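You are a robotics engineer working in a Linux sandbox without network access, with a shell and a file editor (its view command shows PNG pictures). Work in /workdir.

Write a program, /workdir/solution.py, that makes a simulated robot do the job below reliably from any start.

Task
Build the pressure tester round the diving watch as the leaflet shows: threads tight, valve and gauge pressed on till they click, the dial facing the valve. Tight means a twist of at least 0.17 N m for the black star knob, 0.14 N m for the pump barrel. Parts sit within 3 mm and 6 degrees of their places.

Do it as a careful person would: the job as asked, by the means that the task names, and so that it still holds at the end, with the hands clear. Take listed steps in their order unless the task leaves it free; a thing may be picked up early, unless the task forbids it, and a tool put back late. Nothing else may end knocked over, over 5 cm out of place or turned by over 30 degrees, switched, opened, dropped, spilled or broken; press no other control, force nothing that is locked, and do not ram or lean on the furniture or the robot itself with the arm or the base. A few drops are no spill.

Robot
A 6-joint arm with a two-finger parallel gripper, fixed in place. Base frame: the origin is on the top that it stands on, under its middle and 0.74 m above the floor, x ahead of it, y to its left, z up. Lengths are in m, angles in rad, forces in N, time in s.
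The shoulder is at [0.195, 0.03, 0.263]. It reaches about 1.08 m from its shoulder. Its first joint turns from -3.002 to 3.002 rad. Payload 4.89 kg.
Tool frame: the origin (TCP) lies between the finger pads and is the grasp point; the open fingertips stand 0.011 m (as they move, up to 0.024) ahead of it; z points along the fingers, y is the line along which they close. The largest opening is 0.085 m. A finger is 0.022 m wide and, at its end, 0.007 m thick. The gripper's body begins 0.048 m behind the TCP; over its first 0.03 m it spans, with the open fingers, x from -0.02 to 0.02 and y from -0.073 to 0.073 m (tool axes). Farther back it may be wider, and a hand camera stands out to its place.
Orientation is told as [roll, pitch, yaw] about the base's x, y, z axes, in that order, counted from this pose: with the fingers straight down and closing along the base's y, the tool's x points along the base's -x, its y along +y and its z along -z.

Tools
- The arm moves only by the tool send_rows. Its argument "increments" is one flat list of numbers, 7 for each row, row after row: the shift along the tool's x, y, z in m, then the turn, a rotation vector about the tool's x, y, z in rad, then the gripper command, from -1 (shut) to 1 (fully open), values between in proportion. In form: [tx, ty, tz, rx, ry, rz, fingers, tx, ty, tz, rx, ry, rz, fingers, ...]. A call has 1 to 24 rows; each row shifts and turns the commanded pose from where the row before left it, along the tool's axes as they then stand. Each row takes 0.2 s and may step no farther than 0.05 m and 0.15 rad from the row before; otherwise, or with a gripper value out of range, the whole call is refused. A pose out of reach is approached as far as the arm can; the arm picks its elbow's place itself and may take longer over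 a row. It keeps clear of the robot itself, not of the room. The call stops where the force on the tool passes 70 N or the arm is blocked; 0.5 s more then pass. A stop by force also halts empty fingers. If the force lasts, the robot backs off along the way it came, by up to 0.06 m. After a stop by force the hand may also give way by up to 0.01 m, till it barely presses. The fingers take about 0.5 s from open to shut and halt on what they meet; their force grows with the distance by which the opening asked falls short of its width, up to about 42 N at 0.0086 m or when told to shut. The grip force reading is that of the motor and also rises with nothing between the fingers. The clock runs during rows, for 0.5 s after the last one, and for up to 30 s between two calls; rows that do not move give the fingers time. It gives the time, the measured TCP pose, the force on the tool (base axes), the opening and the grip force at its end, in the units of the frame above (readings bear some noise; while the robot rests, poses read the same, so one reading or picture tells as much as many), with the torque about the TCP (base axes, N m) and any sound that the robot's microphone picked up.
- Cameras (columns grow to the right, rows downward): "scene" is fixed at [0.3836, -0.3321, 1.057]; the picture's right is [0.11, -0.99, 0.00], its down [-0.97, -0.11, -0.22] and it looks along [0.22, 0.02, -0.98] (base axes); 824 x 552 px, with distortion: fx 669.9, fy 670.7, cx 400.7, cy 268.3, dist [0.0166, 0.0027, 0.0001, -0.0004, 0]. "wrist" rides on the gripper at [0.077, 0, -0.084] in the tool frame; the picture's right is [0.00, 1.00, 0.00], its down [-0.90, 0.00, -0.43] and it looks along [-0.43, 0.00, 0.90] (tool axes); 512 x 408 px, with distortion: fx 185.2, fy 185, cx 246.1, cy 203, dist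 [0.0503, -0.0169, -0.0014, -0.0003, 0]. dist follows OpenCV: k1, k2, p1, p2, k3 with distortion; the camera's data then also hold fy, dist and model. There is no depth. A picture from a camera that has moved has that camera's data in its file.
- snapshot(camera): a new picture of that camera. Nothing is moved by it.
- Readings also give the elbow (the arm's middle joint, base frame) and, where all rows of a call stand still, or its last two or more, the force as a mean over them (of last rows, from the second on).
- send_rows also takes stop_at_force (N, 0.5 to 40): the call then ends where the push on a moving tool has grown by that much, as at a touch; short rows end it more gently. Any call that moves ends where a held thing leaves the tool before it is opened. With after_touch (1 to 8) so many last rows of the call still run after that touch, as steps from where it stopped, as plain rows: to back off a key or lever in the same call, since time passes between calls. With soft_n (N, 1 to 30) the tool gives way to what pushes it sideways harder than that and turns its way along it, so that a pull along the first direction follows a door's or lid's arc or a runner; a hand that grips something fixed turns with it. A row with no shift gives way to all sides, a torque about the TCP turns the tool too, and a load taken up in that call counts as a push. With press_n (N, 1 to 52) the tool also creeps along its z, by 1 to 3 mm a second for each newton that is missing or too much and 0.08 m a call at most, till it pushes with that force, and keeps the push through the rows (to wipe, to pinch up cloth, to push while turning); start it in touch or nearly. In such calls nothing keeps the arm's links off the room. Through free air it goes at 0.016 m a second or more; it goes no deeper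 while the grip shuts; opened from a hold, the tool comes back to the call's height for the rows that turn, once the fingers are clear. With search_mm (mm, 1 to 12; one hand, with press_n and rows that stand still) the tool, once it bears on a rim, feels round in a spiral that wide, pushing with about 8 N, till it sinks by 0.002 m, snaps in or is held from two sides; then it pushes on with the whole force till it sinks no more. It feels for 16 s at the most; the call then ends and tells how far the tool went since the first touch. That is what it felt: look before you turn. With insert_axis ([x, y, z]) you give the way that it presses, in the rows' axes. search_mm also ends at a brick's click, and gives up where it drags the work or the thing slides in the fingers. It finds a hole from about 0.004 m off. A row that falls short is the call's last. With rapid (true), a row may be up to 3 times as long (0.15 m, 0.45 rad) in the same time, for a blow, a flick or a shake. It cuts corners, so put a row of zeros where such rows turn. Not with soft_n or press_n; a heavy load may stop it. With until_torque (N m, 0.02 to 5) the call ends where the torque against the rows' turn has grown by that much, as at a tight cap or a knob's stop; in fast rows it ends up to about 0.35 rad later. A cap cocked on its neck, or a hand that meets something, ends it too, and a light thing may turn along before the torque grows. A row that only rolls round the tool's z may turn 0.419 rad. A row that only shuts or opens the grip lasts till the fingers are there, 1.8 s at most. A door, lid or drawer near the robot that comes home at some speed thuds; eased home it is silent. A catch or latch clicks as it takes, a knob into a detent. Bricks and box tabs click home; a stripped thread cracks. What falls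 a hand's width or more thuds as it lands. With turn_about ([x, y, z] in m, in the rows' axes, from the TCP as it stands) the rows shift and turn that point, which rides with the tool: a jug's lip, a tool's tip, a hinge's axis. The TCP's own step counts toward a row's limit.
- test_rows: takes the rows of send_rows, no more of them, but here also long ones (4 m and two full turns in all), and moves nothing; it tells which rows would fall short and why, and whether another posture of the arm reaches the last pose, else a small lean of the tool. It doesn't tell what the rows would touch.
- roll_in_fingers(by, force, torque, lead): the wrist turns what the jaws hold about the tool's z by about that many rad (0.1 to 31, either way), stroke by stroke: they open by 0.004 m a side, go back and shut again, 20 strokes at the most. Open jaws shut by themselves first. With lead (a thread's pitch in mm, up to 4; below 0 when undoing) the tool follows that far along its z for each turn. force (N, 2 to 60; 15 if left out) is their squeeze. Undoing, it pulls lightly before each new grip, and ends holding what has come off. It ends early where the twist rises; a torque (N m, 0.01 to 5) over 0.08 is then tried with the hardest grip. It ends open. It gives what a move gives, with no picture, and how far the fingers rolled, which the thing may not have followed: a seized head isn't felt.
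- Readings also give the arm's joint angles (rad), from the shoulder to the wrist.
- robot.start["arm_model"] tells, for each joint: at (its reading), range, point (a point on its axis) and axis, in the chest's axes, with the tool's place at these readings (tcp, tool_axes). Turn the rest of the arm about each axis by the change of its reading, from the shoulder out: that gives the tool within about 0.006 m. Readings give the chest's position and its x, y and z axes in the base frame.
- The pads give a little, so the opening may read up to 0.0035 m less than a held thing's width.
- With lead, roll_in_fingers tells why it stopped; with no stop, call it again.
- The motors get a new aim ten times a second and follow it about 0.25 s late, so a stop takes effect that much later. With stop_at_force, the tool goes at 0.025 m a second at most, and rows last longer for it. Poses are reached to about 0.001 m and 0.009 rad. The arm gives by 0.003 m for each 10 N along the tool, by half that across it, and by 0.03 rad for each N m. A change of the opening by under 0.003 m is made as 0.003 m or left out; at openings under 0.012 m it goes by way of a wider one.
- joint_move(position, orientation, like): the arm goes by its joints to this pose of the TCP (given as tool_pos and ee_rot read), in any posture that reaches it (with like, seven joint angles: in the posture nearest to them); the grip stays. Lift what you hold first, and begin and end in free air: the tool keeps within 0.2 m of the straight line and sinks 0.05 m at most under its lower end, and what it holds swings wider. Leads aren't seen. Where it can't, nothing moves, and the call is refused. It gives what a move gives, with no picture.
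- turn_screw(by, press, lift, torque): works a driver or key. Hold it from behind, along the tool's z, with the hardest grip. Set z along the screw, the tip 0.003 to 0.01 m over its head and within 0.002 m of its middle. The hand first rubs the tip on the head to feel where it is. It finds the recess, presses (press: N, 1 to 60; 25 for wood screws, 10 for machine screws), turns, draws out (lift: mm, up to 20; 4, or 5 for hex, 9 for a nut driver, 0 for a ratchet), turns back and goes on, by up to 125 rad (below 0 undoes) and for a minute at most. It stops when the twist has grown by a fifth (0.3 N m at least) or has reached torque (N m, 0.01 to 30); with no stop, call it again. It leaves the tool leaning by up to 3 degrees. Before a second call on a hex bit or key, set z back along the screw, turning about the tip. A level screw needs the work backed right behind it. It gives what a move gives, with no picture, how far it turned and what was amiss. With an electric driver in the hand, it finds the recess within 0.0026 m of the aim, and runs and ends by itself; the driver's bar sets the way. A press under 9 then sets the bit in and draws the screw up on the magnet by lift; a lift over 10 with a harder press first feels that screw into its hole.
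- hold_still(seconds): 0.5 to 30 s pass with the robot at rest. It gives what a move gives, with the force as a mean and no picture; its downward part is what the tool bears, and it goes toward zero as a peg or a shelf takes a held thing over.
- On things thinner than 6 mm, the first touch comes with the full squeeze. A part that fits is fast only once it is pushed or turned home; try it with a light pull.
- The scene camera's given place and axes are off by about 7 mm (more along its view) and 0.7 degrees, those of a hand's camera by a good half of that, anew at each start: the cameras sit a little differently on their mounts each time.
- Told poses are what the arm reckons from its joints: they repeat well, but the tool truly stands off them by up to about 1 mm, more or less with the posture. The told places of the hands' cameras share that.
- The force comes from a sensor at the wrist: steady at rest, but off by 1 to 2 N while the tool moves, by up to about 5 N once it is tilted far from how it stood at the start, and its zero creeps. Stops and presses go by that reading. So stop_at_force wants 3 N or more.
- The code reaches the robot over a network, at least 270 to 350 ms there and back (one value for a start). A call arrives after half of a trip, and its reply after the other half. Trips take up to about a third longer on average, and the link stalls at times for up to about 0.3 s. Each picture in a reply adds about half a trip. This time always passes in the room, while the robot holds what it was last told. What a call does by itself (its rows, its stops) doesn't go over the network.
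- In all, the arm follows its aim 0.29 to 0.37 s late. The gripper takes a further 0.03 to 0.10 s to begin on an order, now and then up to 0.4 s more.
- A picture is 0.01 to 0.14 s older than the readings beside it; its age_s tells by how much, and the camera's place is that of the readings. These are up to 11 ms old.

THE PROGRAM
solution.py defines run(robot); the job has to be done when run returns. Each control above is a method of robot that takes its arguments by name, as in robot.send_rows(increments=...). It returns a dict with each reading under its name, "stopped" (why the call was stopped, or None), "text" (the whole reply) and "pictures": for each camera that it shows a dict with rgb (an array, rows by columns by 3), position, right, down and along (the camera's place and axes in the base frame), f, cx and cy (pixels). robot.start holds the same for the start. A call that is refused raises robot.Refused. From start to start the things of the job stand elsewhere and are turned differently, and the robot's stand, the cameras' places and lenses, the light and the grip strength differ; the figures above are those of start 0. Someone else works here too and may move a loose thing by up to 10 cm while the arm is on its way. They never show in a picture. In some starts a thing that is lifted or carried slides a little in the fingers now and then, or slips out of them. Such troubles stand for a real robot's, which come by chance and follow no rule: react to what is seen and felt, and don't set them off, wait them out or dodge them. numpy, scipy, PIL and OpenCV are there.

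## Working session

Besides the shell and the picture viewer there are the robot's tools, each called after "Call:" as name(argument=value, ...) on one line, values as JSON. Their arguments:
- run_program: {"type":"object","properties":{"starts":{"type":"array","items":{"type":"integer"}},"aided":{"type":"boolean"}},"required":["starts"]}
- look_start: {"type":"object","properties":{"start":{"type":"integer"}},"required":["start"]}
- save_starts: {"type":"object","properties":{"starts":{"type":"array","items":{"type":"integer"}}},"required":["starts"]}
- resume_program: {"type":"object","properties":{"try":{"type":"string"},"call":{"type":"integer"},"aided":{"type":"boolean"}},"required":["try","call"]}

Start 0 reads:
clock: 0.0
tool_pos: [0.3169, -0.5375, 0.2988]
ee_rot: [-0.002, 0.0, 0.001]
wrist_force: [0.0, 0.0, 0.0]
torque: [0.0, 0.0, 0.0]
opening: 0.0853
gripper_force: 0.1
joint angles: [-1.353, 0.265, 0.0, 1.651, 1.916, 1.571, -1.354]
elbow: [0.091, -0.1069, 0.6731]
chest position: [0.0, 0.0001, 0.263]
chest axes: [[1.0, 0.0, 0.0], [0.0, 1.0, 0.0], [0.0, 0.0, 1.0]]
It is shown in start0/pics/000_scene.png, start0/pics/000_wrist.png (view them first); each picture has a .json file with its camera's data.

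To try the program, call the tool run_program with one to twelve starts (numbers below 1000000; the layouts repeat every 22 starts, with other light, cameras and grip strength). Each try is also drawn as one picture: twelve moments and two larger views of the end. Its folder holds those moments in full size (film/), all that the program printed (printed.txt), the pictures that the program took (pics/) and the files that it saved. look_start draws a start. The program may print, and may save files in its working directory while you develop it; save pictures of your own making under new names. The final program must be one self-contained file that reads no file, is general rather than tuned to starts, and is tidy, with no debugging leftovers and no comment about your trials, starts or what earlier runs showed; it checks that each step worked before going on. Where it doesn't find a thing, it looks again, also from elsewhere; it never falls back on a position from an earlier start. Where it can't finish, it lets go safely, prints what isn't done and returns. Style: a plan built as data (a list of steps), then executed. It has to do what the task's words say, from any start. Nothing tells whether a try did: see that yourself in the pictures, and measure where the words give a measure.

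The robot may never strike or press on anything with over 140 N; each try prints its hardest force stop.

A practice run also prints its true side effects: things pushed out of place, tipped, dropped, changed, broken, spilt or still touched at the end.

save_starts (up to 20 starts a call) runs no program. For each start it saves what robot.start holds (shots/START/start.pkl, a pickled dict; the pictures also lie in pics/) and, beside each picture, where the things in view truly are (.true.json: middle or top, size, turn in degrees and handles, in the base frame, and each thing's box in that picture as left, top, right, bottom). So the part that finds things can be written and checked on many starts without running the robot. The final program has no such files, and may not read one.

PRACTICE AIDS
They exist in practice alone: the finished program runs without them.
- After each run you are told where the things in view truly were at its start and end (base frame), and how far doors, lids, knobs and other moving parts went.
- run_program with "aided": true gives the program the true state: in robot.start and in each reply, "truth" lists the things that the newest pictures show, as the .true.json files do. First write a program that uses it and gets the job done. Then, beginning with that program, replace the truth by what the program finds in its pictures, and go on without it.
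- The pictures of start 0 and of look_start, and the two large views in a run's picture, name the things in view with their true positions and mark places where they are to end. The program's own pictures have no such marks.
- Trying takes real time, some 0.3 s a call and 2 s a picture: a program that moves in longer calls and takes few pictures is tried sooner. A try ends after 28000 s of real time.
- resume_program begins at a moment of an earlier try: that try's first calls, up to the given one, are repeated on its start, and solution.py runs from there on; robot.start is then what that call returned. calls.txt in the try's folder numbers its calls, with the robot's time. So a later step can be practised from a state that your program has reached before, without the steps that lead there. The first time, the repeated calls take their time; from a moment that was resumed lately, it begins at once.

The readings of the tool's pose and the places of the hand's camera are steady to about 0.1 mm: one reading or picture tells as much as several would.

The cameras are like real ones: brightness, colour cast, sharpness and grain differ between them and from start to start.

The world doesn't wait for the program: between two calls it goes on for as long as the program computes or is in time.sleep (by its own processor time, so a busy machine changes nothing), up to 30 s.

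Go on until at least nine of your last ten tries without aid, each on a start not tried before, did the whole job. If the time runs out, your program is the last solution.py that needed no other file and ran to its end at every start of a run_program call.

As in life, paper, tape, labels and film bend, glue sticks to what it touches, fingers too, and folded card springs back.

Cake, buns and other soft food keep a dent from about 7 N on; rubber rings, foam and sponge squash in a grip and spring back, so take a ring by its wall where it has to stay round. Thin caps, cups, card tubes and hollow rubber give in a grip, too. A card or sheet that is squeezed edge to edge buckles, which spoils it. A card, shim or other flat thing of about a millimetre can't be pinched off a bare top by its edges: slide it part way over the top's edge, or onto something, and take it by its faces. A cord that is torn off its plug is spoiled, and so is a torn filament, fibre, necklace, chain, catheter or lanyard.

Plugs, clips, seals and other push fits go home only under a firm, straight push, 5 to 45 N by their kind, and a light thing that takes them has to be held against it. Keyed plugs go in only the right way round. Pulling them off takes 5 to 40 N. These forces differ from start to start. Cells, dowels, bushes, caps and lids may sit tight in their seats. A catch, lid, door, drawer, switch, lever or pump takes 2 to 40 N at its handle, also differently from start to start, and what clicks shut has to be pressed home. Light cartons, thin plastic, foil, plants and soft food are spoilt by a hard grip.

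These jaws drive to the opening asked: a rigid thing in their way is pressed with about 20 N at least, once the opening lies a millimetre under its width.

```bash
cd /workdir; ls -laR . | head -50; cat start0/pics/*.json; nproc; free -g; python3 -c "import cv2, scipy, numpy; print(cv2.__version__, scipy.__version__, numpy.__version__)"
```

```text
.:
total 16
drwxr-xr-x  4 agent agent 4096 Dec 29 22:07 .
drwxr-xr-x 22 root  root  4096 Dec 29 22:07 ..
drwxr-xr-x  2 agent agent 4096 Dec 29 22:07 pics
drwxr-xr-x  3 agent agent 4096 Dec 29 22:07 start0

./pics:
total 8
drwxr-xr-x 2 agent agent 4096 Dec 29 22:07 .
drwxr-xr-x 4 agent agent 4096 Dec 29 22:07 ..

./start0:
total 12
drwxr-xr-x 3 agent agent 4096 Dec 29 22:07 .
drwxr-xr-x 4 agent agent 4096 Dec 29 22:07 ..
drwxr-xr-x 2 agent agent 4096 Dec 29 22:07 pics

./start0/pics:
total 980
drwxr-xr-x 2 agent agent   4096 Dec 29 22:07 .
drwxr-xr-x 3 agent agent   4096 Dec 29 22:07 ..
-rw-r--r-- 1 agent agent    275 Jan  1  1970 000_scene.json
-rw-r--r-- 1 agent agent 667853 Jan  1  1970 000_scene.png
-rw-r--r-- 1 agent agent    277 Jan  1  1970 000_wrist.json
-rw-r--r-- 1 agent agent 312566 Jan  1  1970 000_wrist.png
{"position": [0.3836, -0.3321, 1.057], "right": [0.1134, -0.9936, 0.0], "down": [-0.9697, -0.1106, -0.2176], "along": [0.2162, 0.0247, -0.976], "f": 669.9, "cx": 400.7, "cy": 268.3, "fy": 670.7, "dist": [0.0166, 0.0027, 0.0001, -0.0004, 0], "model": "radial", "age_s": 0.102}{"position": [0.239, -0.5381, 0.3832], "right": [-0.0002, 1.0, -0.0008], "down": [0.9023, 0.0005, 0.4311], "along": [0.4311, -0.0007, -0.9023], "f": 185.2, "cx": 246.1, "cy": 203.0, "fy": 185.0, "dist": [0.0503, -0.0169, -0.0014, -0.0003, 0], "model": "radial", "age_s": 0.022}2
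               total        used        free      shared  buff/cache   available
Mem:               3           0           3           0           0           3
Swap:              0           0           0
4.12.0 1.16.1 2.3.5
```

View /workdir/start0/pics/000_scene.png

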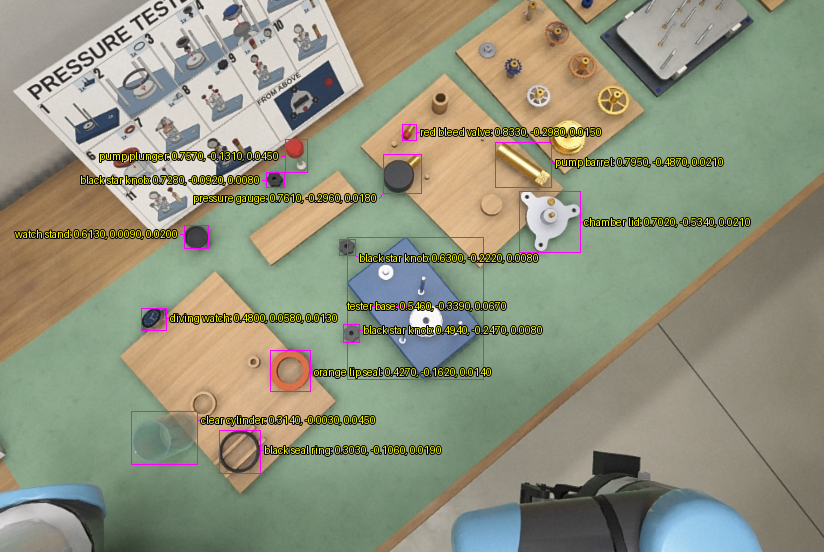

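View /workdir/start0/pics/000_wrist.png

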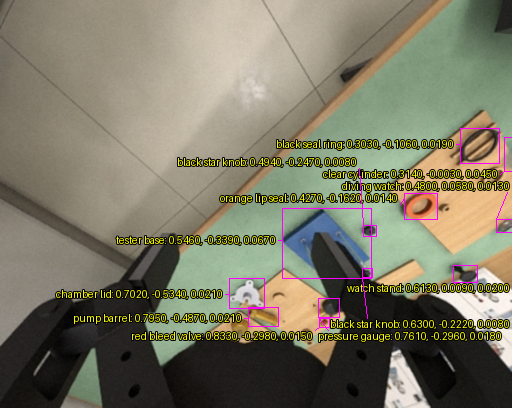

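Call:
save_starts(starts=[0,1,2,3,4,5,6,7,8,9,10,11,12,13,14,15,16,17,18,19])

```text
shots/0: start.pkl, pics/000_scene.true.json, pics/000_wrist.true.json
shots/1: start.pkl, pics/000_scene.true.json, pics/000_wrist.true.json
shots/2: start.pkl, pics/000_scene.true.json, pics/000_wrist.true.json
shots/3: start.pkl, pics/000_scene.true.json, pics/000_wrist.true.json
shots/4: start.pkl, pics/000_scene.true.json, pics/000_wrist.true.json
shots/5: start.pkl, pics/000_scene.true.json, pics/000_wrist.true.json
shots/6: start.pkl, pics/000_scene.true.json, pics/000_wrist.true.json
shots/7: start.pkl, pics/000_scene.true.json, pics/000_wrist.true.json
shots/8: start.pkl, pics/000_scene.true.json, pics/000_wrist.true.json
shots/9: start.pkl, pics/000_scene.true.json, pics/000_wrist.true.json
shots/10: start.pkl, pics/000_scene.true.json, pics/000_wrist.true.json
shots/11: start.pkl, pics/000_scene.true.json, pics/000_wrist.true.json
shots/12: start.pkl, pics/000_scene.true.json, pics/000_wrist.true.json
shots/13: start.pkl, pics/000_scene.true.json, pics/000_wrist.true.json
shots/14: start.pkl, pics/000_scene.true.json, pics/000_wrist.true.json
shots/15: start.pkl, pics/000_scene.true.json, pics/000_wrist.true.json
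shots/16: start.pkl, pics/000_scene.true.json, pics/000_wrist.true.json
shots/17: start.pkl, pics/000_scene.true.json, pics/000_wrist.true.json
shots/18: start.pkl, pics/000_scene.true.json, pics/000_wrist.true.json
shots/19: start.pkl, pics/000_scene.true.json, pics/000_wrist.true.json
```

```bash
cd /workdir; ls -R shots/0; cat shots/0/pics/000_scene.true.json; echo; python3 -c "
import pickle
s=pickle.load(open('shots/0/start.pkl','rb'))
for k,v in s.items():
    if k=='pictures':
        for c,p in v.items(): print(c,{a:(b if a!='rgb' else b.shape) for a,b in p.items()})
    else: print(k,v)
"
```

```text
shots/0:
pics
start.pkl

shots/0/pics:
000_scene.json
000_scene.png
000_scene.true.json
000_wrist.json
000_wrist.png
000_wrist.true.json
{"time_s": 0.0, "things": [{"name": "tester base", "centre": [0.546, -0.339, 0.067], "size": [0.19, 0.12, 0.133], "yaw": 45.0, "tilt": 0, "foot_top_z": [0.0, 0.133], "box": [347, 237, 483, 379]}, {"name": "black seal ring", "centre": [0.303, -0.106, 0.019], "size": [0.061, 0.059, 0.005], "yaw": -40.0, "tilt": 0, "foot_top_z": [0.016, 0.021], "box": [219, 430, 260, 473]}, {"name": "watch stand", "centre": [0.613, 0.009, 0.02], "size": [0.037, 0.037, 0.039], "yaw": 136.0, "tilt": 0, "foot_top_z": [0.0, 0.039], "box": [184, 225, 208, 248]}, {"name": "diving watch", "centre": [0.48, 0.058, 0.013], "size": [0.041, 0.037, 0.013], "yaw": 119.0, "tilt": 29, "foot_top_z": [-0.005, 0.031], "box": [141, 308, 166, 330]}, {"name": "clear cylinder", "centre": [0.314, -0.003, 0.045], "size": [0.06, 0.058, 0.08], "yaw": -163.0, "tilt": 12, "foot_top_z": [-0.002, 0.093], "box": [131, 411, 197, 464]}, {"name": "orange lip seal", "centre": [0.427, -0.162, 0.014], "size": [0.061, 0.059, 0.012], "yaw": 136.0, "tilt": 0, "foot_top_z": [0.008, 0.02], "box":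 [270, 350, 310, 391]}, {"name": "chamber lid", "centre": [0.702, -0.534, 0.021], "size": [0.1, 0.09, 0.034], "yaw": 82.0, "tilt": 9, "foot_top_z": [-0.006, 0.049], "box": [519, 191, 580, 252]}, {"name": "pump plunger", "centre": [0.757, -0.131, 0.045], "size": [0.028, 0.028, 0.09], "yaw": -133.0, "tilt": 0, "foot_top_z": [0.0, 0.09], "box": [285, 139, 307, 172]}, {"name": "black star knob", "centre": [0.728, -0.092, 0.008], "size": [0.025, 0.025, 0.016], "yaw": 130.0, "tilt": 0, "foot_top_z": [0.0, 0.016], "box": [266, 172, 284, 187]}, {"name": "black star knob", "centre": [0.63, -0.222, 0.008], "size": [0.025, 0.025, 0.016], "yaw": -35.0, "tilt": 0, "foot_top_z": [0.0, 0.016], "box": [339, 239, 355, 255]}, {"name": "black star knob", "centre": [0.494, -0.247, 0.008], "size": [0.025, 0.025, 0.016], "yaw": -135.0, "tilt": 0, "foot_top_z": [0.0, 0.016], "box": [343, 324, 359, 342]}, {"name": "pressure gauge", "centre": [0.761, -0.296, 0.018], "size": [0.05, 0.02, 0.069], "yaw": -129.0, "tilt": 90, "foot_top_z": [0.008, 0.028], "box": [383, 154, 421, 193]}, {"name": "red bleed valve", "centre": [0.833, -0.298, 0.015], "size": [0.014, 0.014, 0.025], "yaw": 51.0, "tilt": 87, "foot_top_z": [0.006, 0.024], "box": [402, 124, 416, 140]}, {"name": "pump barrel", "centre": [0.795, -0.487, 0.021], "size": [0.026, 0.025, 0.092], "yaw": -31.0, "tilt": 90, "foot_top_z": [0.008, 0.033], "box": [495, 142, 551, 187]}]}
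stopped None
text clock: 0.0
tool_pos: [0.3169, -0.5375, 0.2988]
ee_rot: [-0.002, 0.0, 0.001]
wrist_force: [0.0, 0.0, 0.0]
torque: [0.0, 0.0, 0.0]
opening: 0.0853
gripper_force: 0.1
joint angles: [-1.353, 0.265, 0.0, 1.651, 1.916, 1.571, -1.354]
elbow: [0.091, -0.1069, 0.6731]
chest position: [0.0, 0.0001, 0.263]
chest axes: [[1.0, 0.0, 0.0], [0.0, 1.0, 0.0], [0.0, 0.0, 1.0]]
clock 0.0
tool_pos [0.3169, -0.5375, 0.2988]
ee_rot [-0.002, 0.0, 0.001]
wrist_force [0.0, 0.0, 0.0]
torque [0.0, 0.0, 0.0]
opening 0.0853
gripper_force 0.1
joint angles [-1.353, 0.265, 0.0, 1.651, 1.916, 1.571, -1.354]
elbow [0.091, -0.1069, 0.6731]
chest position [0.0, 0.0001, 0.263]
chest axes [[1.0, 0.0, 0.0], [0.0, 1.0, 0.0], [0.0, 0.0, 1.0]]
scene {'position': array([ 0.3836, -0.3321,  1.057 ]), 'right': array([ 0.1134, -0.9936,  0.    ]), 'down': array([-0.9697, -0.1106, -0.2176]), 'along': array([ 0.2162,  0.0247, -0.976 ]), 'f': 669.9, 'cx': 400.7, 'cy': 268.3, 'fy': 670.7, 'dist': array([ 0.0166,  0.0027,  0.0001, -0.0004,  0.    ]), 'model': 'radial', 'age_s': 0.102, 'rgb': (552, 824, 3)}
wrist {'position': array([ 0.239 , -0.5381,  0.3832]), 'right': array([-2.e-04,  1.e+00, -8.e-04]), 'down': array([9.023e-01, 5.000e-04, 4.311e-01]), 'along': array([ 4.311e-01, -7.000e-04, -9.023e-01]), 'f': 185.2, 'cx': 246.1, 'cy': 203.0, 'fy': 185.0, 'dist': array([ 0.0503, -0.0169, -0.0014, -0.0003,  0.    ]), 'model': 'radial', 'age_s': 0.022, 'rgb': (408, 512, 3)}
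arm_model {'at': [-1.35211, 0.26459, 0.0, 1.65126, 1.9169, 1.57045, -1.35403], 'range': [[-2.96706, 2.96706], [-1.65806, 1.95477], [0.0, 0.0], [0.03491, 2.86234], [-1.15192, 4.76475], [-2.96706, 2.96706], [-3.05433, 3.05433]], 'point': [[0.06, 0.0, 0.0], [0.1947, 0.0299, 0.0], [0.1947, 0.0299, 0.0], [0.0909, -0.107, 0.4102], [0.171, -0.4671, 0.2777], [0.295, -0.4395, 0.2777], [0.3167, -0.5373, 0.1778]], 'axis': [[0.0, 0.0, 1.0], [0.9762, 0.217, 0.0], [0.0, 0.0, 0.0], [0.9762, 0.217, 0.0], [-0.9762, -0.217, 0.0], [-0.217, 0.9762, -0.0011], [0.0006, -0.001, -1.0]], 'slides': [False, False, False, False, False, False, False], 'tcp': [0.3168, -0.5374, 0.0357], 'tool_axes': [[-1.0, -0.0019, -0.0006], [-0.0019, 1.0, -0.001], [0.0006, -0.001, -1.0]]}
```

Call:
save_starts(starts=[20,21,22,23,24,25,26,27,28,29,30,31,32,33,34,35,36,37,38,39])

```text
shots/20: start.pkl, pics/000_scene.true.json, pics/000_wrist.true.json
shots/21: start.pkl, pics/000_scene.true.json, pics/000_wrist.true.json
shots/22: start.pkl, pics/000_scene.true.json, pics/000_wrist.true.json
shots/23: start.pkl, pics/000_scene.true.json, pics/000_wrist.true.json
shots/24: start.pkl, pics/000_scene.true.json, pics/000_wrist.true.json
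shots/25: start.pkl, pics/000_scene.true.json, pics/000_wrist.true.json
shots/26: start.pkl, pics/000_scene.true.json, pics/000_wrist.true.json
shots/27: start.pkl, pics/000_scene.true.json, pics/000_wrist.true.json
shots/28: start.pkl, pics/000_scene.true.json, pics/000_wrist.true.json
shots/29: start.pkl, pics/000_scene.true.json, pics/000_wrist.true.json
shots/30: start.pkl, pics/000_scene.true.json, pics/000_wrist.true.json
shots/31: start.pkl, pics/000_scene.true.json, pics/000_wrist.true.json
shots/32: start.pkl, pics/000_scene.true.json, pics/000_wrist.true.json
shots/33: start.pkl, pics/000_scene.true.json, pics/000_wrist.true.json
shots/34: start.pkl, pics/000_scene.true.json, pics/000_wrist.true.json
shots/35: start.pkl, pics/000_scene.true.json, pics/000_wrist.true.json
shots/36: start.pkl, pics/000_scene.true.json, pics/000_wrist.true.json
shots/37: start.pkl, pics/000_scene.true.json, pics/000_wrist.true.json
shots/38: start.pkl, pics/000_scene.true.json, pics/000_wrist.true.json
shots/39: start.pkl, pics/000_scene.true.json, pics/000_wrist.true.json
```

```bash
cd /workdir; mkdir -p v; python3 -c "
import cv2,numpy as np
im=cv2.imread('shots/0/pics/000_scene.png')
cv2.imwrite('v/a.png',cv2.resize(im,None,fx=2,fy=2,interpolation=cv2.INTER_CUBIC))
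for k in range(0,24,6):
    ims=[cv2.imread(f'shots/{i}/pics/000_scene.png') for i in range(k,k+6)]
    print([i.shape for i in ims])
    ims=[cv2.resize(i,(824,552)) for i in ims]
    cv2.imwrite(f'v/m{k}.png',np.vstack([np.hstack(ims[j:j+2]) for j in (0,2,4)]))
"
```

```text
[(552, 824, 3), (552, 824, 3), (552, 824, 3), (552, 824, 3), (552, 824, 3), (552, 824, 3)]
[(552, 824, 3), (552, 824, 3), (552, 824, 3), (552, 824, 3), (552, 824, 3), (552, 824, 3)]
[(552, 824, 3), (552, 824, 3), (552, 824, 3), (552, 824, 3), (552, 824, 3), (552, 824, 3)]
[(552, 824, 3), (552, 824, 3), (552, 824, 3), (552, 824, 3), (552, 824, 3), (552, 824, 3)]
```

View /workdir/v/a.png

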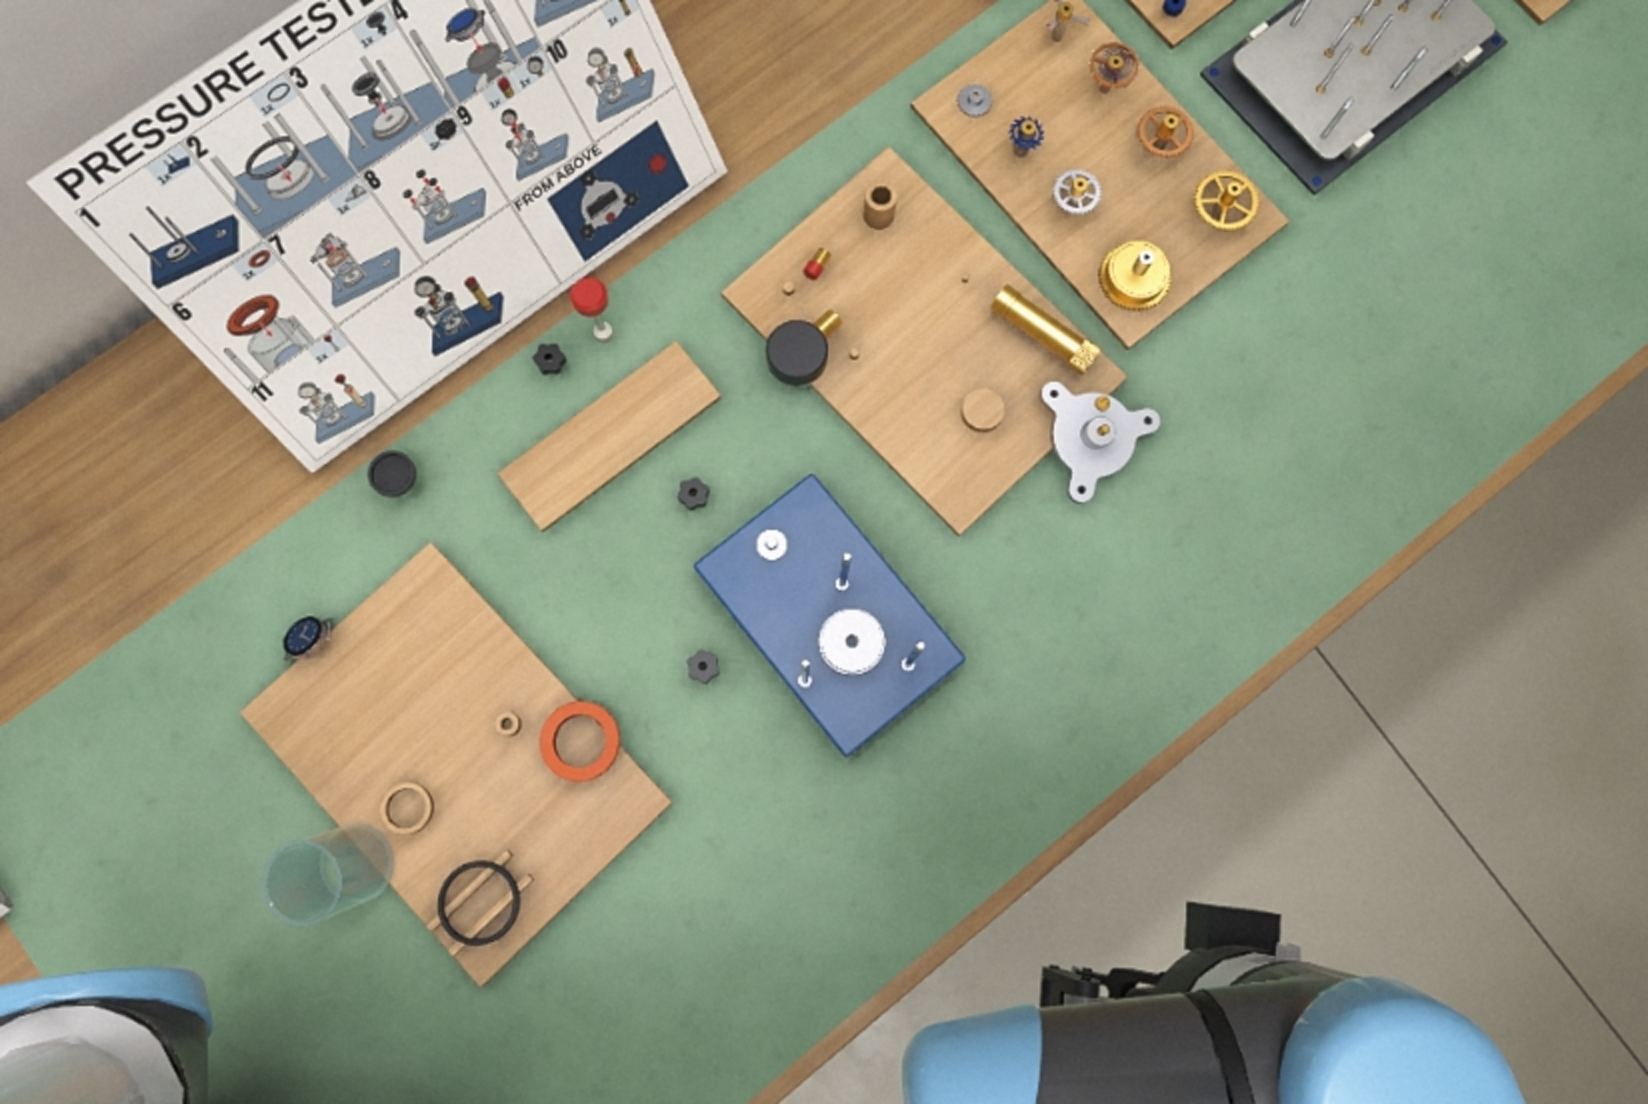

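View /workdir/v/m0.png

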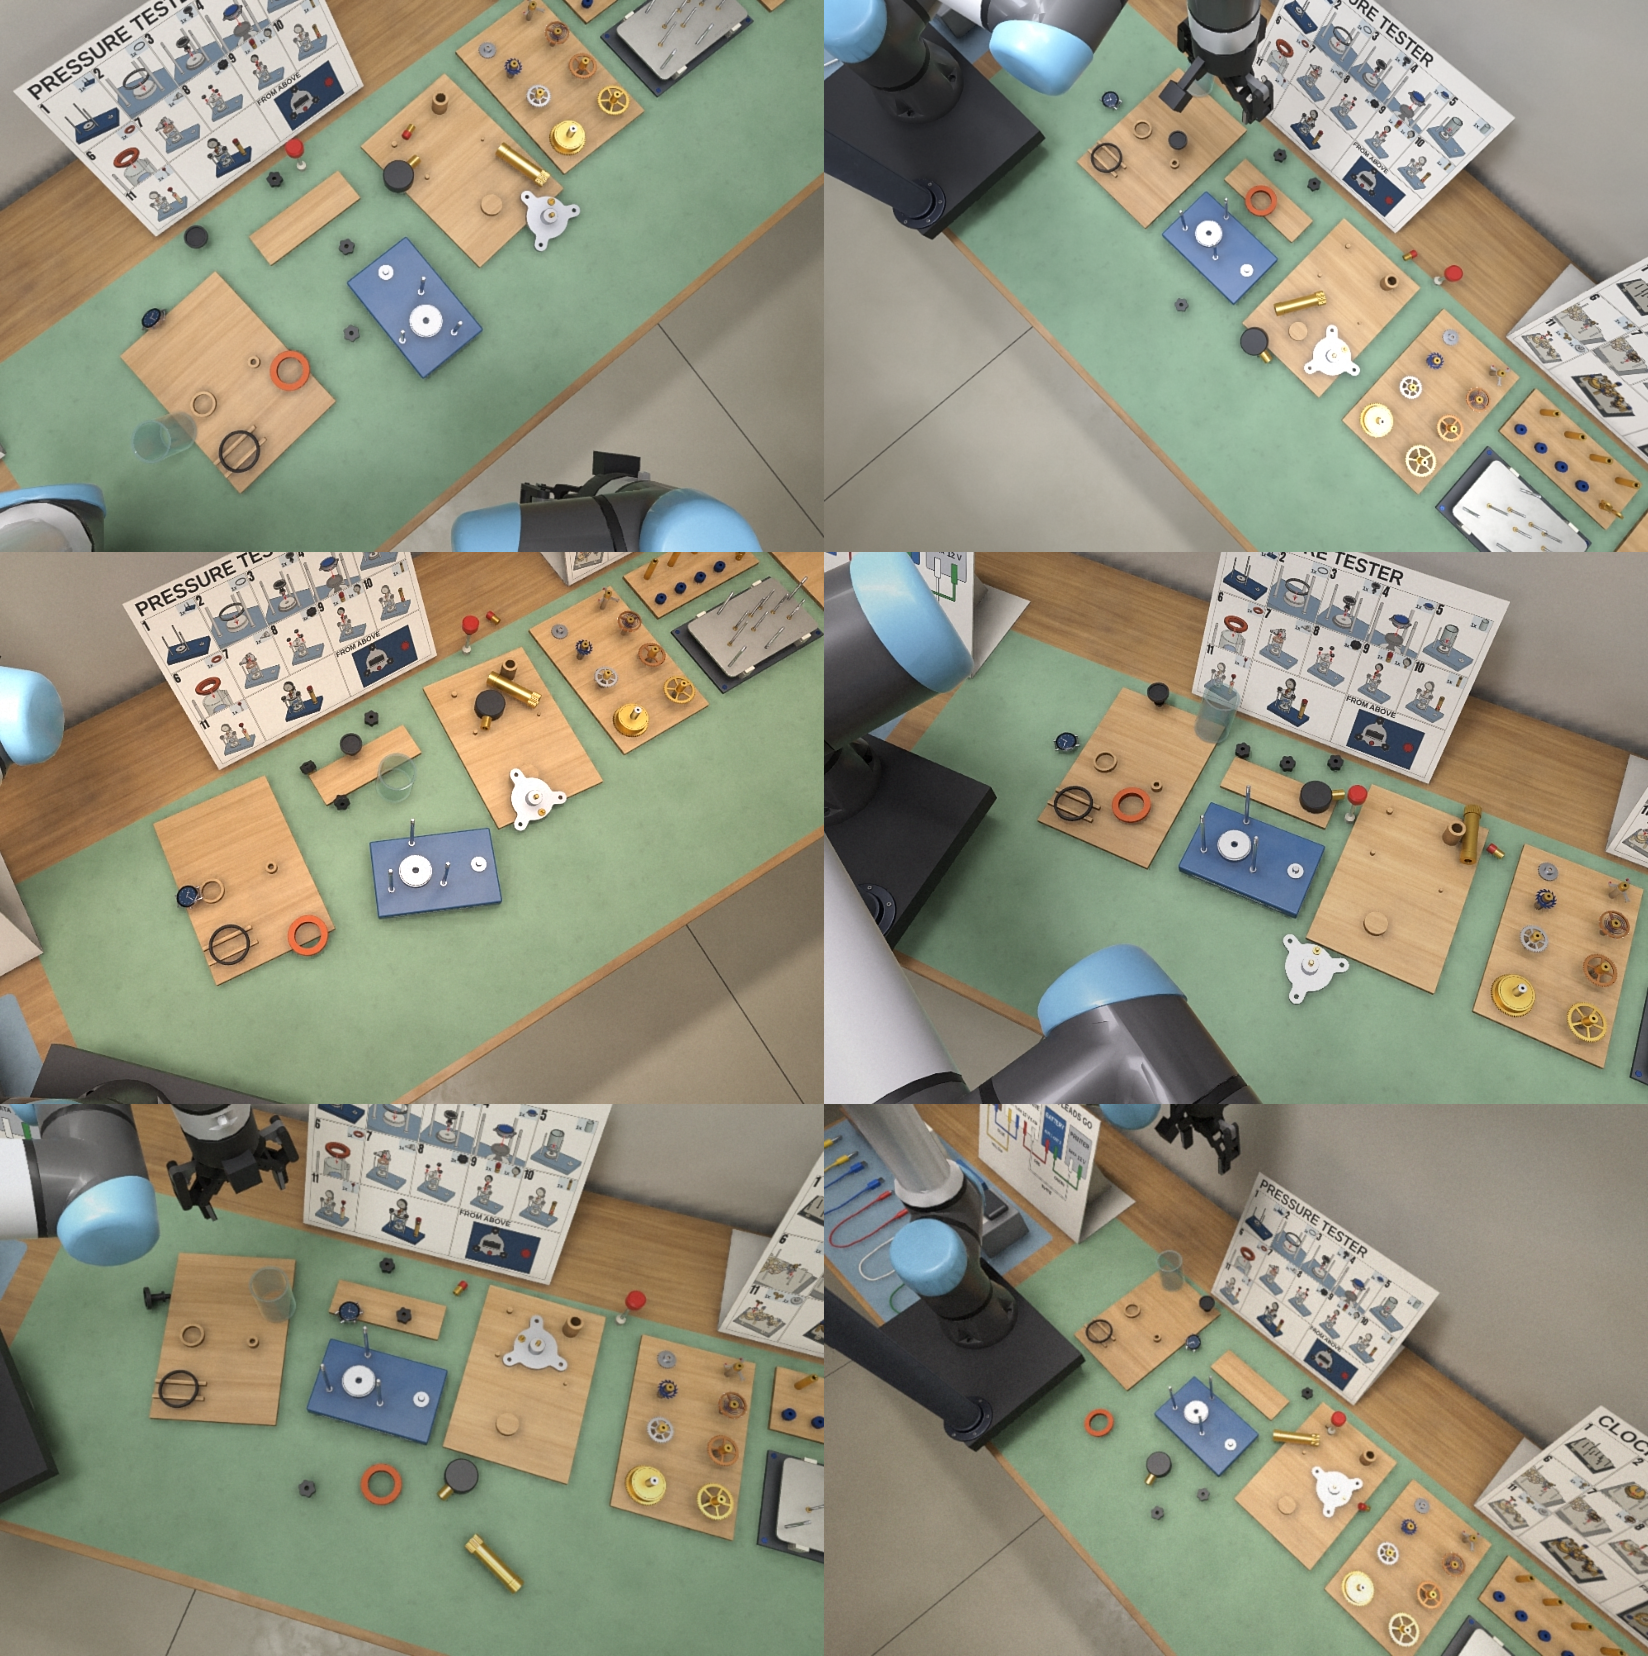

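```bash
cd /workdir; python3 -c "
import json,collections
D=collections.defaultdict(list)
for i in range(24):
    t=json.load(open(f'shots/{i}/pics/000_scene.true.json'))['things']
    for x in t: D[x['name']].append((i,x))
for n,l in D.items():
    print(n, l[0][1]['size'], [k for k in l[0][1]])
    print('  '+'; '.join(f\"{i}:({x['centre'][0]:.2f},{x['centre'][1]:.2f},{x['centre'][2]*1000:.0f}) t{x['tilt']}\" for i,x in l))
"
```

```text
tester base [0.19, 0.12, 0.133] ['name', 'centre', 'size', 'yaw', 'tilt', 'foot_top_z', 'box']
  0:(0.55,-0.34,67) t0; 1:(0.24,-0.58,67) t0; 2:(0.52,-0.30,67) t0; 3:(0.24,-0.59,67) t0; 4:(0.24,0.58,67) t0; 5:(0.24,-0.48,67) t0; 6:(0.14,-0.56,67) t0; 7:(0.58,-0.24,67) t0; 8:(0.54,-0.29,67) t0; 9:(0.78,0.24,67) t0; 10:(0.24,-0.48,67) t0; 11:(0.24,-0.48,67) t0; 12:(0.25,-0.47,67) t0; 13:(0.24,-0.58,67) t0; 14:(0.24,-0.48,67) t0; 15:(0.24,-0.48,67) t0; 16:(0.58,-0.24,67) t0; 17:(0.51,-0.17,67) t0; 18:(0.20,-0.57,67) t0; 19:(0.59,-0.25,67) t0; 20:(0.24,-0.43,67) t0; 21:(0.24,-0.48,67) t0; 22:(0.55,-0.34,67) t0; 23:(0.24,-0.58,67) t0
black seal ring [0.061, 0.059, 0.005] ['name', 'centre', 'size', 'yaw', 'tilt', 'foot_top_z', 'box']
  0:(0.30,-0.11,19) t0; 1:(0.21,-0.30,19) t0; 2:(0.34,-0.03,19) t0; 3:(0.21,-0.30,19) t0; 4:(0.10,0.32,19) t0; 5:(0.23,-0.15,19) t0; 6:(0.13,-0.29,19) t0; 7:(0.30,-0.08,19) t0; 8:(0.29,-0.01,19) t0; 9:(0.50,0.21,19) t0; 10:(0.21,-0.20,19) t0; 11:(0.23,-0.16,19) t0; 12:(0.21,-0.18,19) t0; 13:(0.09,-0.25,19) t0; 14:(0.22,-0.21,19) t0; 15:(0.22,-0.20,19) t0; 16:(0.36,-0.06,19) t0; 17:(0.23,-0.03,19) t0; 18:(0.21,-0.30,19) t0; 19:(0.34,-0.02,19) t0; 20:(0.21,-0.13,19) t0; 21:(0.18,-0.14,19) t0; 22:(0.30,-0.11,19) t0; 23:(0.21,-0.30,19) t0
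watch stand [0.037, 0.037, 0.039] ['name', 'centre', 'size', 'yaw', 'tilt', 'foot_top_z', 'box']
  0:(0.61,0.01,20) t0; 1:(0.33,-0.38,28) t0; 2:(0.68,-0.12,28) t0; 3:(0.44,-0.33,28) t0; 4:(-0.07,0.35,12) t69; 5:(0.44,-0.28,28) t0; 6:(0.32,-0.28,28) t0; 7:(0.61,-0.05,20) t0; 8:(0.45,0.02,28) t0; 9:(0.43,0.40,20) t0; 10:(0.07,-0.32,20) t0; 11:(0.23,-0.27,28) t0; 12:(0.33,-0.25,28) t0; 13:(0.12,-0.60,20) t0; 14:(0.12,-0.50,20) t0; 15:(0.08,-0.45,20) t0; 16:(0.53,-0.07,28) t0; 17:(0.45,-0.31,20) t0; 18:(0.30,-0.30,28) t0; 19:(0.50,-0.07,28) t0; 20:(0.39,-0.23,28) t0; 21:(0.31,-0.17,28) t0; 22:(0.61,0.01,20) t0; 23:(0.33,-0.38,28) t0
diving watch [0.041, 0.037, 0.013] ['name', 'centre', 'size', 'yaw', 'tilt', 'foot_top_z', 'box']
  0:(0.48,0.06,13) t29; 1:(0.30,-0.21,7) t0; 2:(0.39,0.05,17) t9; 3:(0.31,-0.23,7) t0; 4:(0.11,0.60,15) t0; 5:(0.35,-0.32,11) t19; 6:(0.33,-0.50,9) t10; 7:(0.34,-0.17,12) t23; 8:(0.41,0.09,10) t18; 9:(0.43,0.25,7) t0; 10:(0.35,-0.32,15) t0; 11:(0.36,-0.29,15) t0; 12:(0.36,-0.35,7) t0; 13:(0.16,-0.33,17) t12; 14:(0.34,-0.18,15) t0; 15:(0.34,-0.50,11) t23; 16:(0.40,0.08,7) t0; 17:(0.40,0.07,15) t0; 18:(0.30,-0.20,7) t0; 19:(0.44,0.02,16) t6; 20:(0.43,-0.12,15) t0; 21:(0.11,-0.36,7) t0; 22:(0.48,0.06,13) t29; 23:(0.30,-0.21,7) t0
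clear cylinder [0.06, 0.058, 0.08] ['name', 'centre', 'size', 'yaw', 'tilt', 'foot_top_z', 'box']
  0:(0.31,-0.00,45) t12; 1:(0.46,-0.32,46) t16; 2:(0.64,-0.21,44) t8; 3:(0.44,-0.44,46) t14; 4:(0.04,0.51,48) t0; 5:(0.44,-0.17,48) t0; 6:(0.34,-0.42,48) t0; 7:(0.49,0.02,48) t0; 8:(0.50,-0.04,48) t0; 9:(0.57,0.41,48) t0; 10:(0.42,-0.10,40) t0; 11:(0.39,-0.14,48) t0; 12:(0.43,-0.18,48) t0; 13:(0.42,-0.44,44) t9; 14:(0.41,-0.36,48) t0; 15:(0.35,-0.11,40) t0; 16:(0.39,-0.29,40) t0; 17:(0.43,-0.02,48) t0; 18:(0.42,-0.31,48) t0; 19:(0.39,-0.19,40) t0; 20:(0.02,-0.30,40) t0; 21:(0.20,-0.24,48) t0; 22:(0.31,-0.00,45) t12; 23:(0.46,-0.32,46) t16
orange lip seal [0.061, 0.059, 0.012] ['name', 'centre', 'size', 'yaw', 'tilt', 'foot_top_z', 'box']
  0:(0.43,-0.16,14) t0; 1:(0.36,-0.57,14) t0; 2:(0.38,-0.14,14) t0; 3:(0.25,-0.38,14) t0; 4:(0.37,0.52,6) t0; 5:(0.09,-0.31,6) t0; 6:(0.15,-0.42,14) t0; 7:(0.41,0.09,14) t0; 8:(0.41,-0.07,14) t0; 9:(0.65,0.08,6) t0; 10:(0.26,-0.33,14) t0; 11:(0.05,-0.40,6) t0; 12:(0.19,-0.29,14) t0; 13:(0.44,-0.32,6) t0; 14:(0.08,-0.37,6) t0; 15:(0.09,-0.29,6) t0; 16:(0.48,-0.13,14) t0; 17:(0.32,-0.27,6) t0; 18:(0.22,-0.41,14) t0; 19:(0.43,-0.31,6) t0; 20:(0.22,-0.23,14) t0; 21:(0.41,-0.16,14) t0; 22:(0.43,-0.16,14) t0; 23:(0.36,-0.57,14) t0
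chamber lid [0.1, 0.09, 0.034] ['name', 'centre', 'size', 'yaw', 'tilt', 'foot_top_z', 'box']
  0:(0.70,-0.53,21) t9; 1:(0.23,-0.86,25) t0; 2:(0.68,-0.42,32) t13; 3:(0.12,-0.73,17) t0; 4:(0.31,0.83,25) t0; 5:(0.32,-0.74,29) t8; 6:(0.28,-0.77,32) t7; 7:(0.78,-0.28,33) t10; 8:(0.76,-0.50,24) t9; 9:(1.06,0.17,24) t8; 10:(0.22,-0.78,25) t0; 11:(0.42,-0.78,22) t7; 12:(0.20,-0.69,25) t0; 13:(0.20,-0.89,25) t0; 14:(0.24,-0.70,34) t12; 15:(0.14,-0.65,23) t7; 16:(0.81,-0.43,25) t0; 17:(0.63,-0.43,22) t7; 18:(0.15,-0.76,23) t7; 19:(0.78,-0.47,25) t0; 20:(0.38,-0.36,25) t0; 21:(0.37,-0.79,26) t9; 22:(0.70,-0.53,21) t9; 23:(0.22,-0.86,25) t0
pump plunger [0.028, 0.028, 0.09] ['name', 'centre', 'size', 'yaw', 'tilt', 'foot_top_z', 'box']
  0:(0.76,-0.13,45) t0; 1:(0.48,-0.91,45) t0; 2:(0.92,-0.26,45) t0; 3:(0.37,-0.70,45) t0; 4:(0.32,0.97,45) t0; 5:(0.41,-0.68,53) t0; 6:(0.29,-0.88,53) t0; 7:(0.92,-0.27,45) t0; 8:(0.65,-0.46,53) t0; 9:(0.92,0.28,53) t0; 10:(0.38,-0.78,53) t0; 11:(0.39,-0.57,45) t0; 12:(0.24,-0.80,53) t0; 13:(0.31,-0.89,15) t91; 14:(0.37,-0.77,53) t0; 15:(0.26,-0.66,53) t0; 16:(0.84,-0.25,53) t0; 17:(0.66,-0.05,45) t0; 18:(0.30,-0.92,45) t0; 19:(0.64,-0.14,53) t0; 20:(0.36,-0.60,53) t0; 21:(0.45,-0.47,45) t0; 22:(0.76,-0.13,45) t0; 23:(0.48,-0.91,45) t0
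black star knob [0.025, 0.025, 0.016] ['name', 'centre', 'size', 'yaw', 'tilt', 'foot_top_z', 'box']
  0:(0.73,-0.09,8) t0; 0:(0.63,-0.22,8) t0; 0:(0.49,-0.25,8) t0; 1:(0.45,-0.54,8) t0; 1:(0.45,-0.62,8) t0; 1:(0.11,-0.61,8) t0; 2:(0.60,-0.13,12) t59; 2:(0.75,-0.14,8) t0; 2:(0.64,-0.06,11) t44; 3:(0.46,-0.64,8) t0; 3:(0.42,-0.57,8) t0; 3:(0.41,-0.50,8) t0; 4:(0.32,0.42,8) t0; 4:(0.15,0.67,16) t0; 4:(0.06,0.69,8) t0; 5:(0.05,-0.54,8) t0; 5:(0.13,-0.58,8) t0; 5:(0.44,-0.58,8) t0; 6:(0.43,-0.58,8) t0; 6:(0.39,-0.52,16) t0; 6:(0.29,-0.61,8) t0; 7:(0.66,-0.15,16) t0; 7:(0.79,-0.16,8) t0; 7:(0.50,-0.32,8) t0; 8:(0.59,-0.10,11) t48; 8:(0.68,-0.09,12) t90; 8:(0.66,-0.16,16) t0; 9:(0.82,0.11,8) t0; 9:(0.74,0.43,8) t0; 9:(0.69,0.43,8) t0; 10:(0.31,-0.51,12) t90; 10:(0.36,-0.41,16) t0; 10:(0.13,-0.40,8) t0; 11:(0.12,-0.50,8) t0; 11:(0.39,-0.49,16) t0; 11:(0.44,-0.42,8) t0; 12:(0.09,-0.50,8) t0; 12:(0.36,-0.56,16) t0; 12:(0.42,-0.40,8) t0; 13:(0.12,-0.51,8) t0; 13:(0.34,-0.68,8) t0; 13:(0.32,-0.63,8) t0; 14:(0.45,-0.51,8) t0; 14:(0.46,-0.44,8) t0; 14:(0.08,-0.65,8) t0; 15:(0.35,-0.44,16) t0; 15:(0.45,-0.40,8) t0; 15:(0.45,-0.48,8) t0; 16:(0.47,-0.34,8) t0; 16:(0.76,-0.14,8) t0; 16:(0.73,-0.10,8) t0; 17:(0.55,0.04,8) t0; 17:(0.62,-0.01,8) t0; 17:(0.87,-0.19,8) t0; 18:(0.46,-0.68,8) t0; 18:(0.44,-0.62,8) t0; 18:(0.36,-0.67,16) t0; 19:(0.63,-0.00,8) t0; 19:(0.69,-0.07,8) t0; 19:(0.47,-0.37,8) t0; 20:(0.45,-0.51,8) t0; 20:(0.11,-0.38,8) t0; 20:(0.44,-0.46,8) t0; 21:(0.43,-0.64,8) t0; 21:(0.33,-0.48,8) t0; 21:(0.42,-0.37,8) t0; 22:(0.73,-0.09,8) t0; 22:(0.63,-0.22,8) t0; 22:(0.49,-0.25,8) t0; 23:(0.45,-0.54,8) t0; 23:(0.45,-0.62,8) t0; 23:(0.11,-0.61,8) t0
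pressure gauge [0.05, 0.02, 0.069] ['name', 'centre', 'size', 'yaw', 'tilt', 'foot_top_z', 'box']
  0:(0.76,-0.30,18) t90; 1:(0.15,-0.76,16) t87; 2:(0.81,-0.33,18) t90; 3:(0.39,-0.65,18) t90; 4:(0.42,0.61,10) t90; 5:(0.10,-0.47,10) t90; 6:(0.42,-0.68,13) t84; 7:(0.69,-0.09,10) t90; 8:(0.81,-0.34,43) t0; 9:(0.81,0.05,10) t90; 10:(0.42,-0.58,10) t90; 11:(0.21,-0.74,18) t90; 12:(0.46,-0.81,10) t90; 13:(0.07,-0.75,10) t90; 14:(0.48,-0.79,10) t90; 15:(0.41,-0.69,18) t90; 16:(0.81,-0.29,18) t90; 17:(0.75,-0.40,15) t79; 18:(0.33,-0.84,18) t90; 19:(0.77,-0.17,10) t90; 20:(0.09,-0.58,10) t90; 21:(0.10,-0.48,10) t90; 22:(0.76,-0.30,18) t90; 23:(0.15,-0.76,16) t87
red bleed valve [0.014, 0.014, 0.025] ['name', 'centre', 'size', 'yaw', 'tilt', 'foot_top_z', 'box']
  0:(0.83,-0.30,15) t87; 1:(0.48,-0.85,7) t87; 2:(1.00,-0.30,7) t87; 3:(0.41,-0.92,7) t87; 4:(0.15,0.78,7) t87; 5:(0.33,-0.82,13) t53; 6:(0.47,-0.80,7) t87; 7:(0.63,-0.20,7) t87; 8:(0.63,-0.41,15) t87; 9:(0.80,0.33,11) t63; 10:(0.44,-0.72,15) t87; 11:(0.34,-0.81,15) t87; 12:(0.18,-0.80,15) t87; 13:(0.30,-0.80,15) t87; 14:(0.42,-0.72,15) t87; 15:(0.48,-0.75,7) t87; 16:(0.68,-0.48,7) t86; 17:(0.72,-0.09,7) t87; 18:(0.23,-0.88,15) t87; 19:(0.53,-0.38,7) t87; 20:(0.48,-0.69,7) t87; 21:(0.31,-0.69,15) t87; 22:(0.83,-0.30,15) t87; 23:(0.48,-0.85,7) t87
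pump barrel [0.026, 0.025, 0.092] ['name', 'centre', 'size', 'yaw', 'tilt', 'foot_top_z', 'box']
  0:(0.80,-0.49,21) t90; 1:(0.26,-0.76,21) t90; 2:(0.86,-0.36,21) t90; 3:(0.42,-0.87,20) t92; 4:(0.55,0.60,13) t90; 5:(0.34,-0.63,19) t88; 6:(0.16,-0.68,12) t90; 7:(0.56,-0.42,13) t90; 8:(0.81,-0.27,19) t88; 9:(1.03,0.34,21) t90; 10:(0.41,-0.50,17) t84; 11:(0.09,-0.65,17) t96; 12:(0.09,-0.68,17) t84; 13:(0.47,-0.89,13) t90; 14:(0.35,-0.47,16) t95; 15:(0.35,-0.83,12) t90; 16:(0.98,-0.29,17) t84; 17:(0.64,-0.13,19) t92; 18:(0.45,-0.50,13) t90; 19:(0.85,-0.31,21) t90; 20:(0.37,-0.66,21) t90; 21:(0.39,-0.47,19) t87; 22:(0.80,-0.49,21) t90; 23:(0.26,-0.76,21) t90
knob board [0.18, 0.06, 0.008] ['name', 'centre', 'size', 'yaw', 'tilt', 'foot_top_z', 'box']
  1:(0.37,-0.58,4) t0; 4:(0.13,0.66,4) t0; 6:(0.37,-0.58,4) t0; 14:(0.39,-0.48,4) t0; 19:(0.68,-0.15,4) t0; 20:(0.37,-0.43,4) t0; 21:(0.37,-0.48,4) t0; 23:(0.37,-0.58,4) t0
pressure tester leaflet [0.42, 0.193, 0.265] ['name', 'centre', 'size', 'yaw', 'tilt', 'foot_top_z', 'box']
  1:(0.59,-0.59,133) t0; 5:(0.58,-0.46,133) t0; 7:(0.82,0.00,133) t0; 10:(0.58,-0.48,133) t0; 11:(0.58,-0.48,133) t0; 12:(0.58,-0.48,133) t0; 16:(0.82,0.00,133) t0; 18:(0.58,-0.58,133) t0; 20:(0.58,-0.43,133) t0; 21:(0.58,-0.48,133) t0
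seal board [0.192, 0.28, 0.019] ['name', 'centre', 'size', 'yaw', 'tilt', 'foot_top_z', 'box']
  2:(0.44,-0.01,10) t0; 4:(0.04,0.41,10) t0; 5:(0.32,-0.21,10) t0; 6:(0.23,-0.34,10) t0; 7:(0.40,-0.03,10) t0; 10:(0.30,-0.26,10) t0; 11:(0.32,-0.22,10) t0; 12:(0.30,-0.23,10) t0; 16:(0.47,-0.04,10) t0; 18:(0.30,-0.36,10) t0; 19:(0.44,0.00,10) t0; 23:(0.30,-0.36,10) t0
wiring chart [0.42, 0.193, 0.265] ['name', 'centre', 'size', 'yaw', 'tilt', 'foot_top_z', 'box']
  9:(0.01,0.45,133) t0
pump board [0.192, 0.28, 0.044] ['name', 'centre', 'size', 'yaw', 'tilt', 'foot_top_z', 'box']
  14:(0.30,-0.70,22) t0; 17:(0.71,-0.28,22) t0
```

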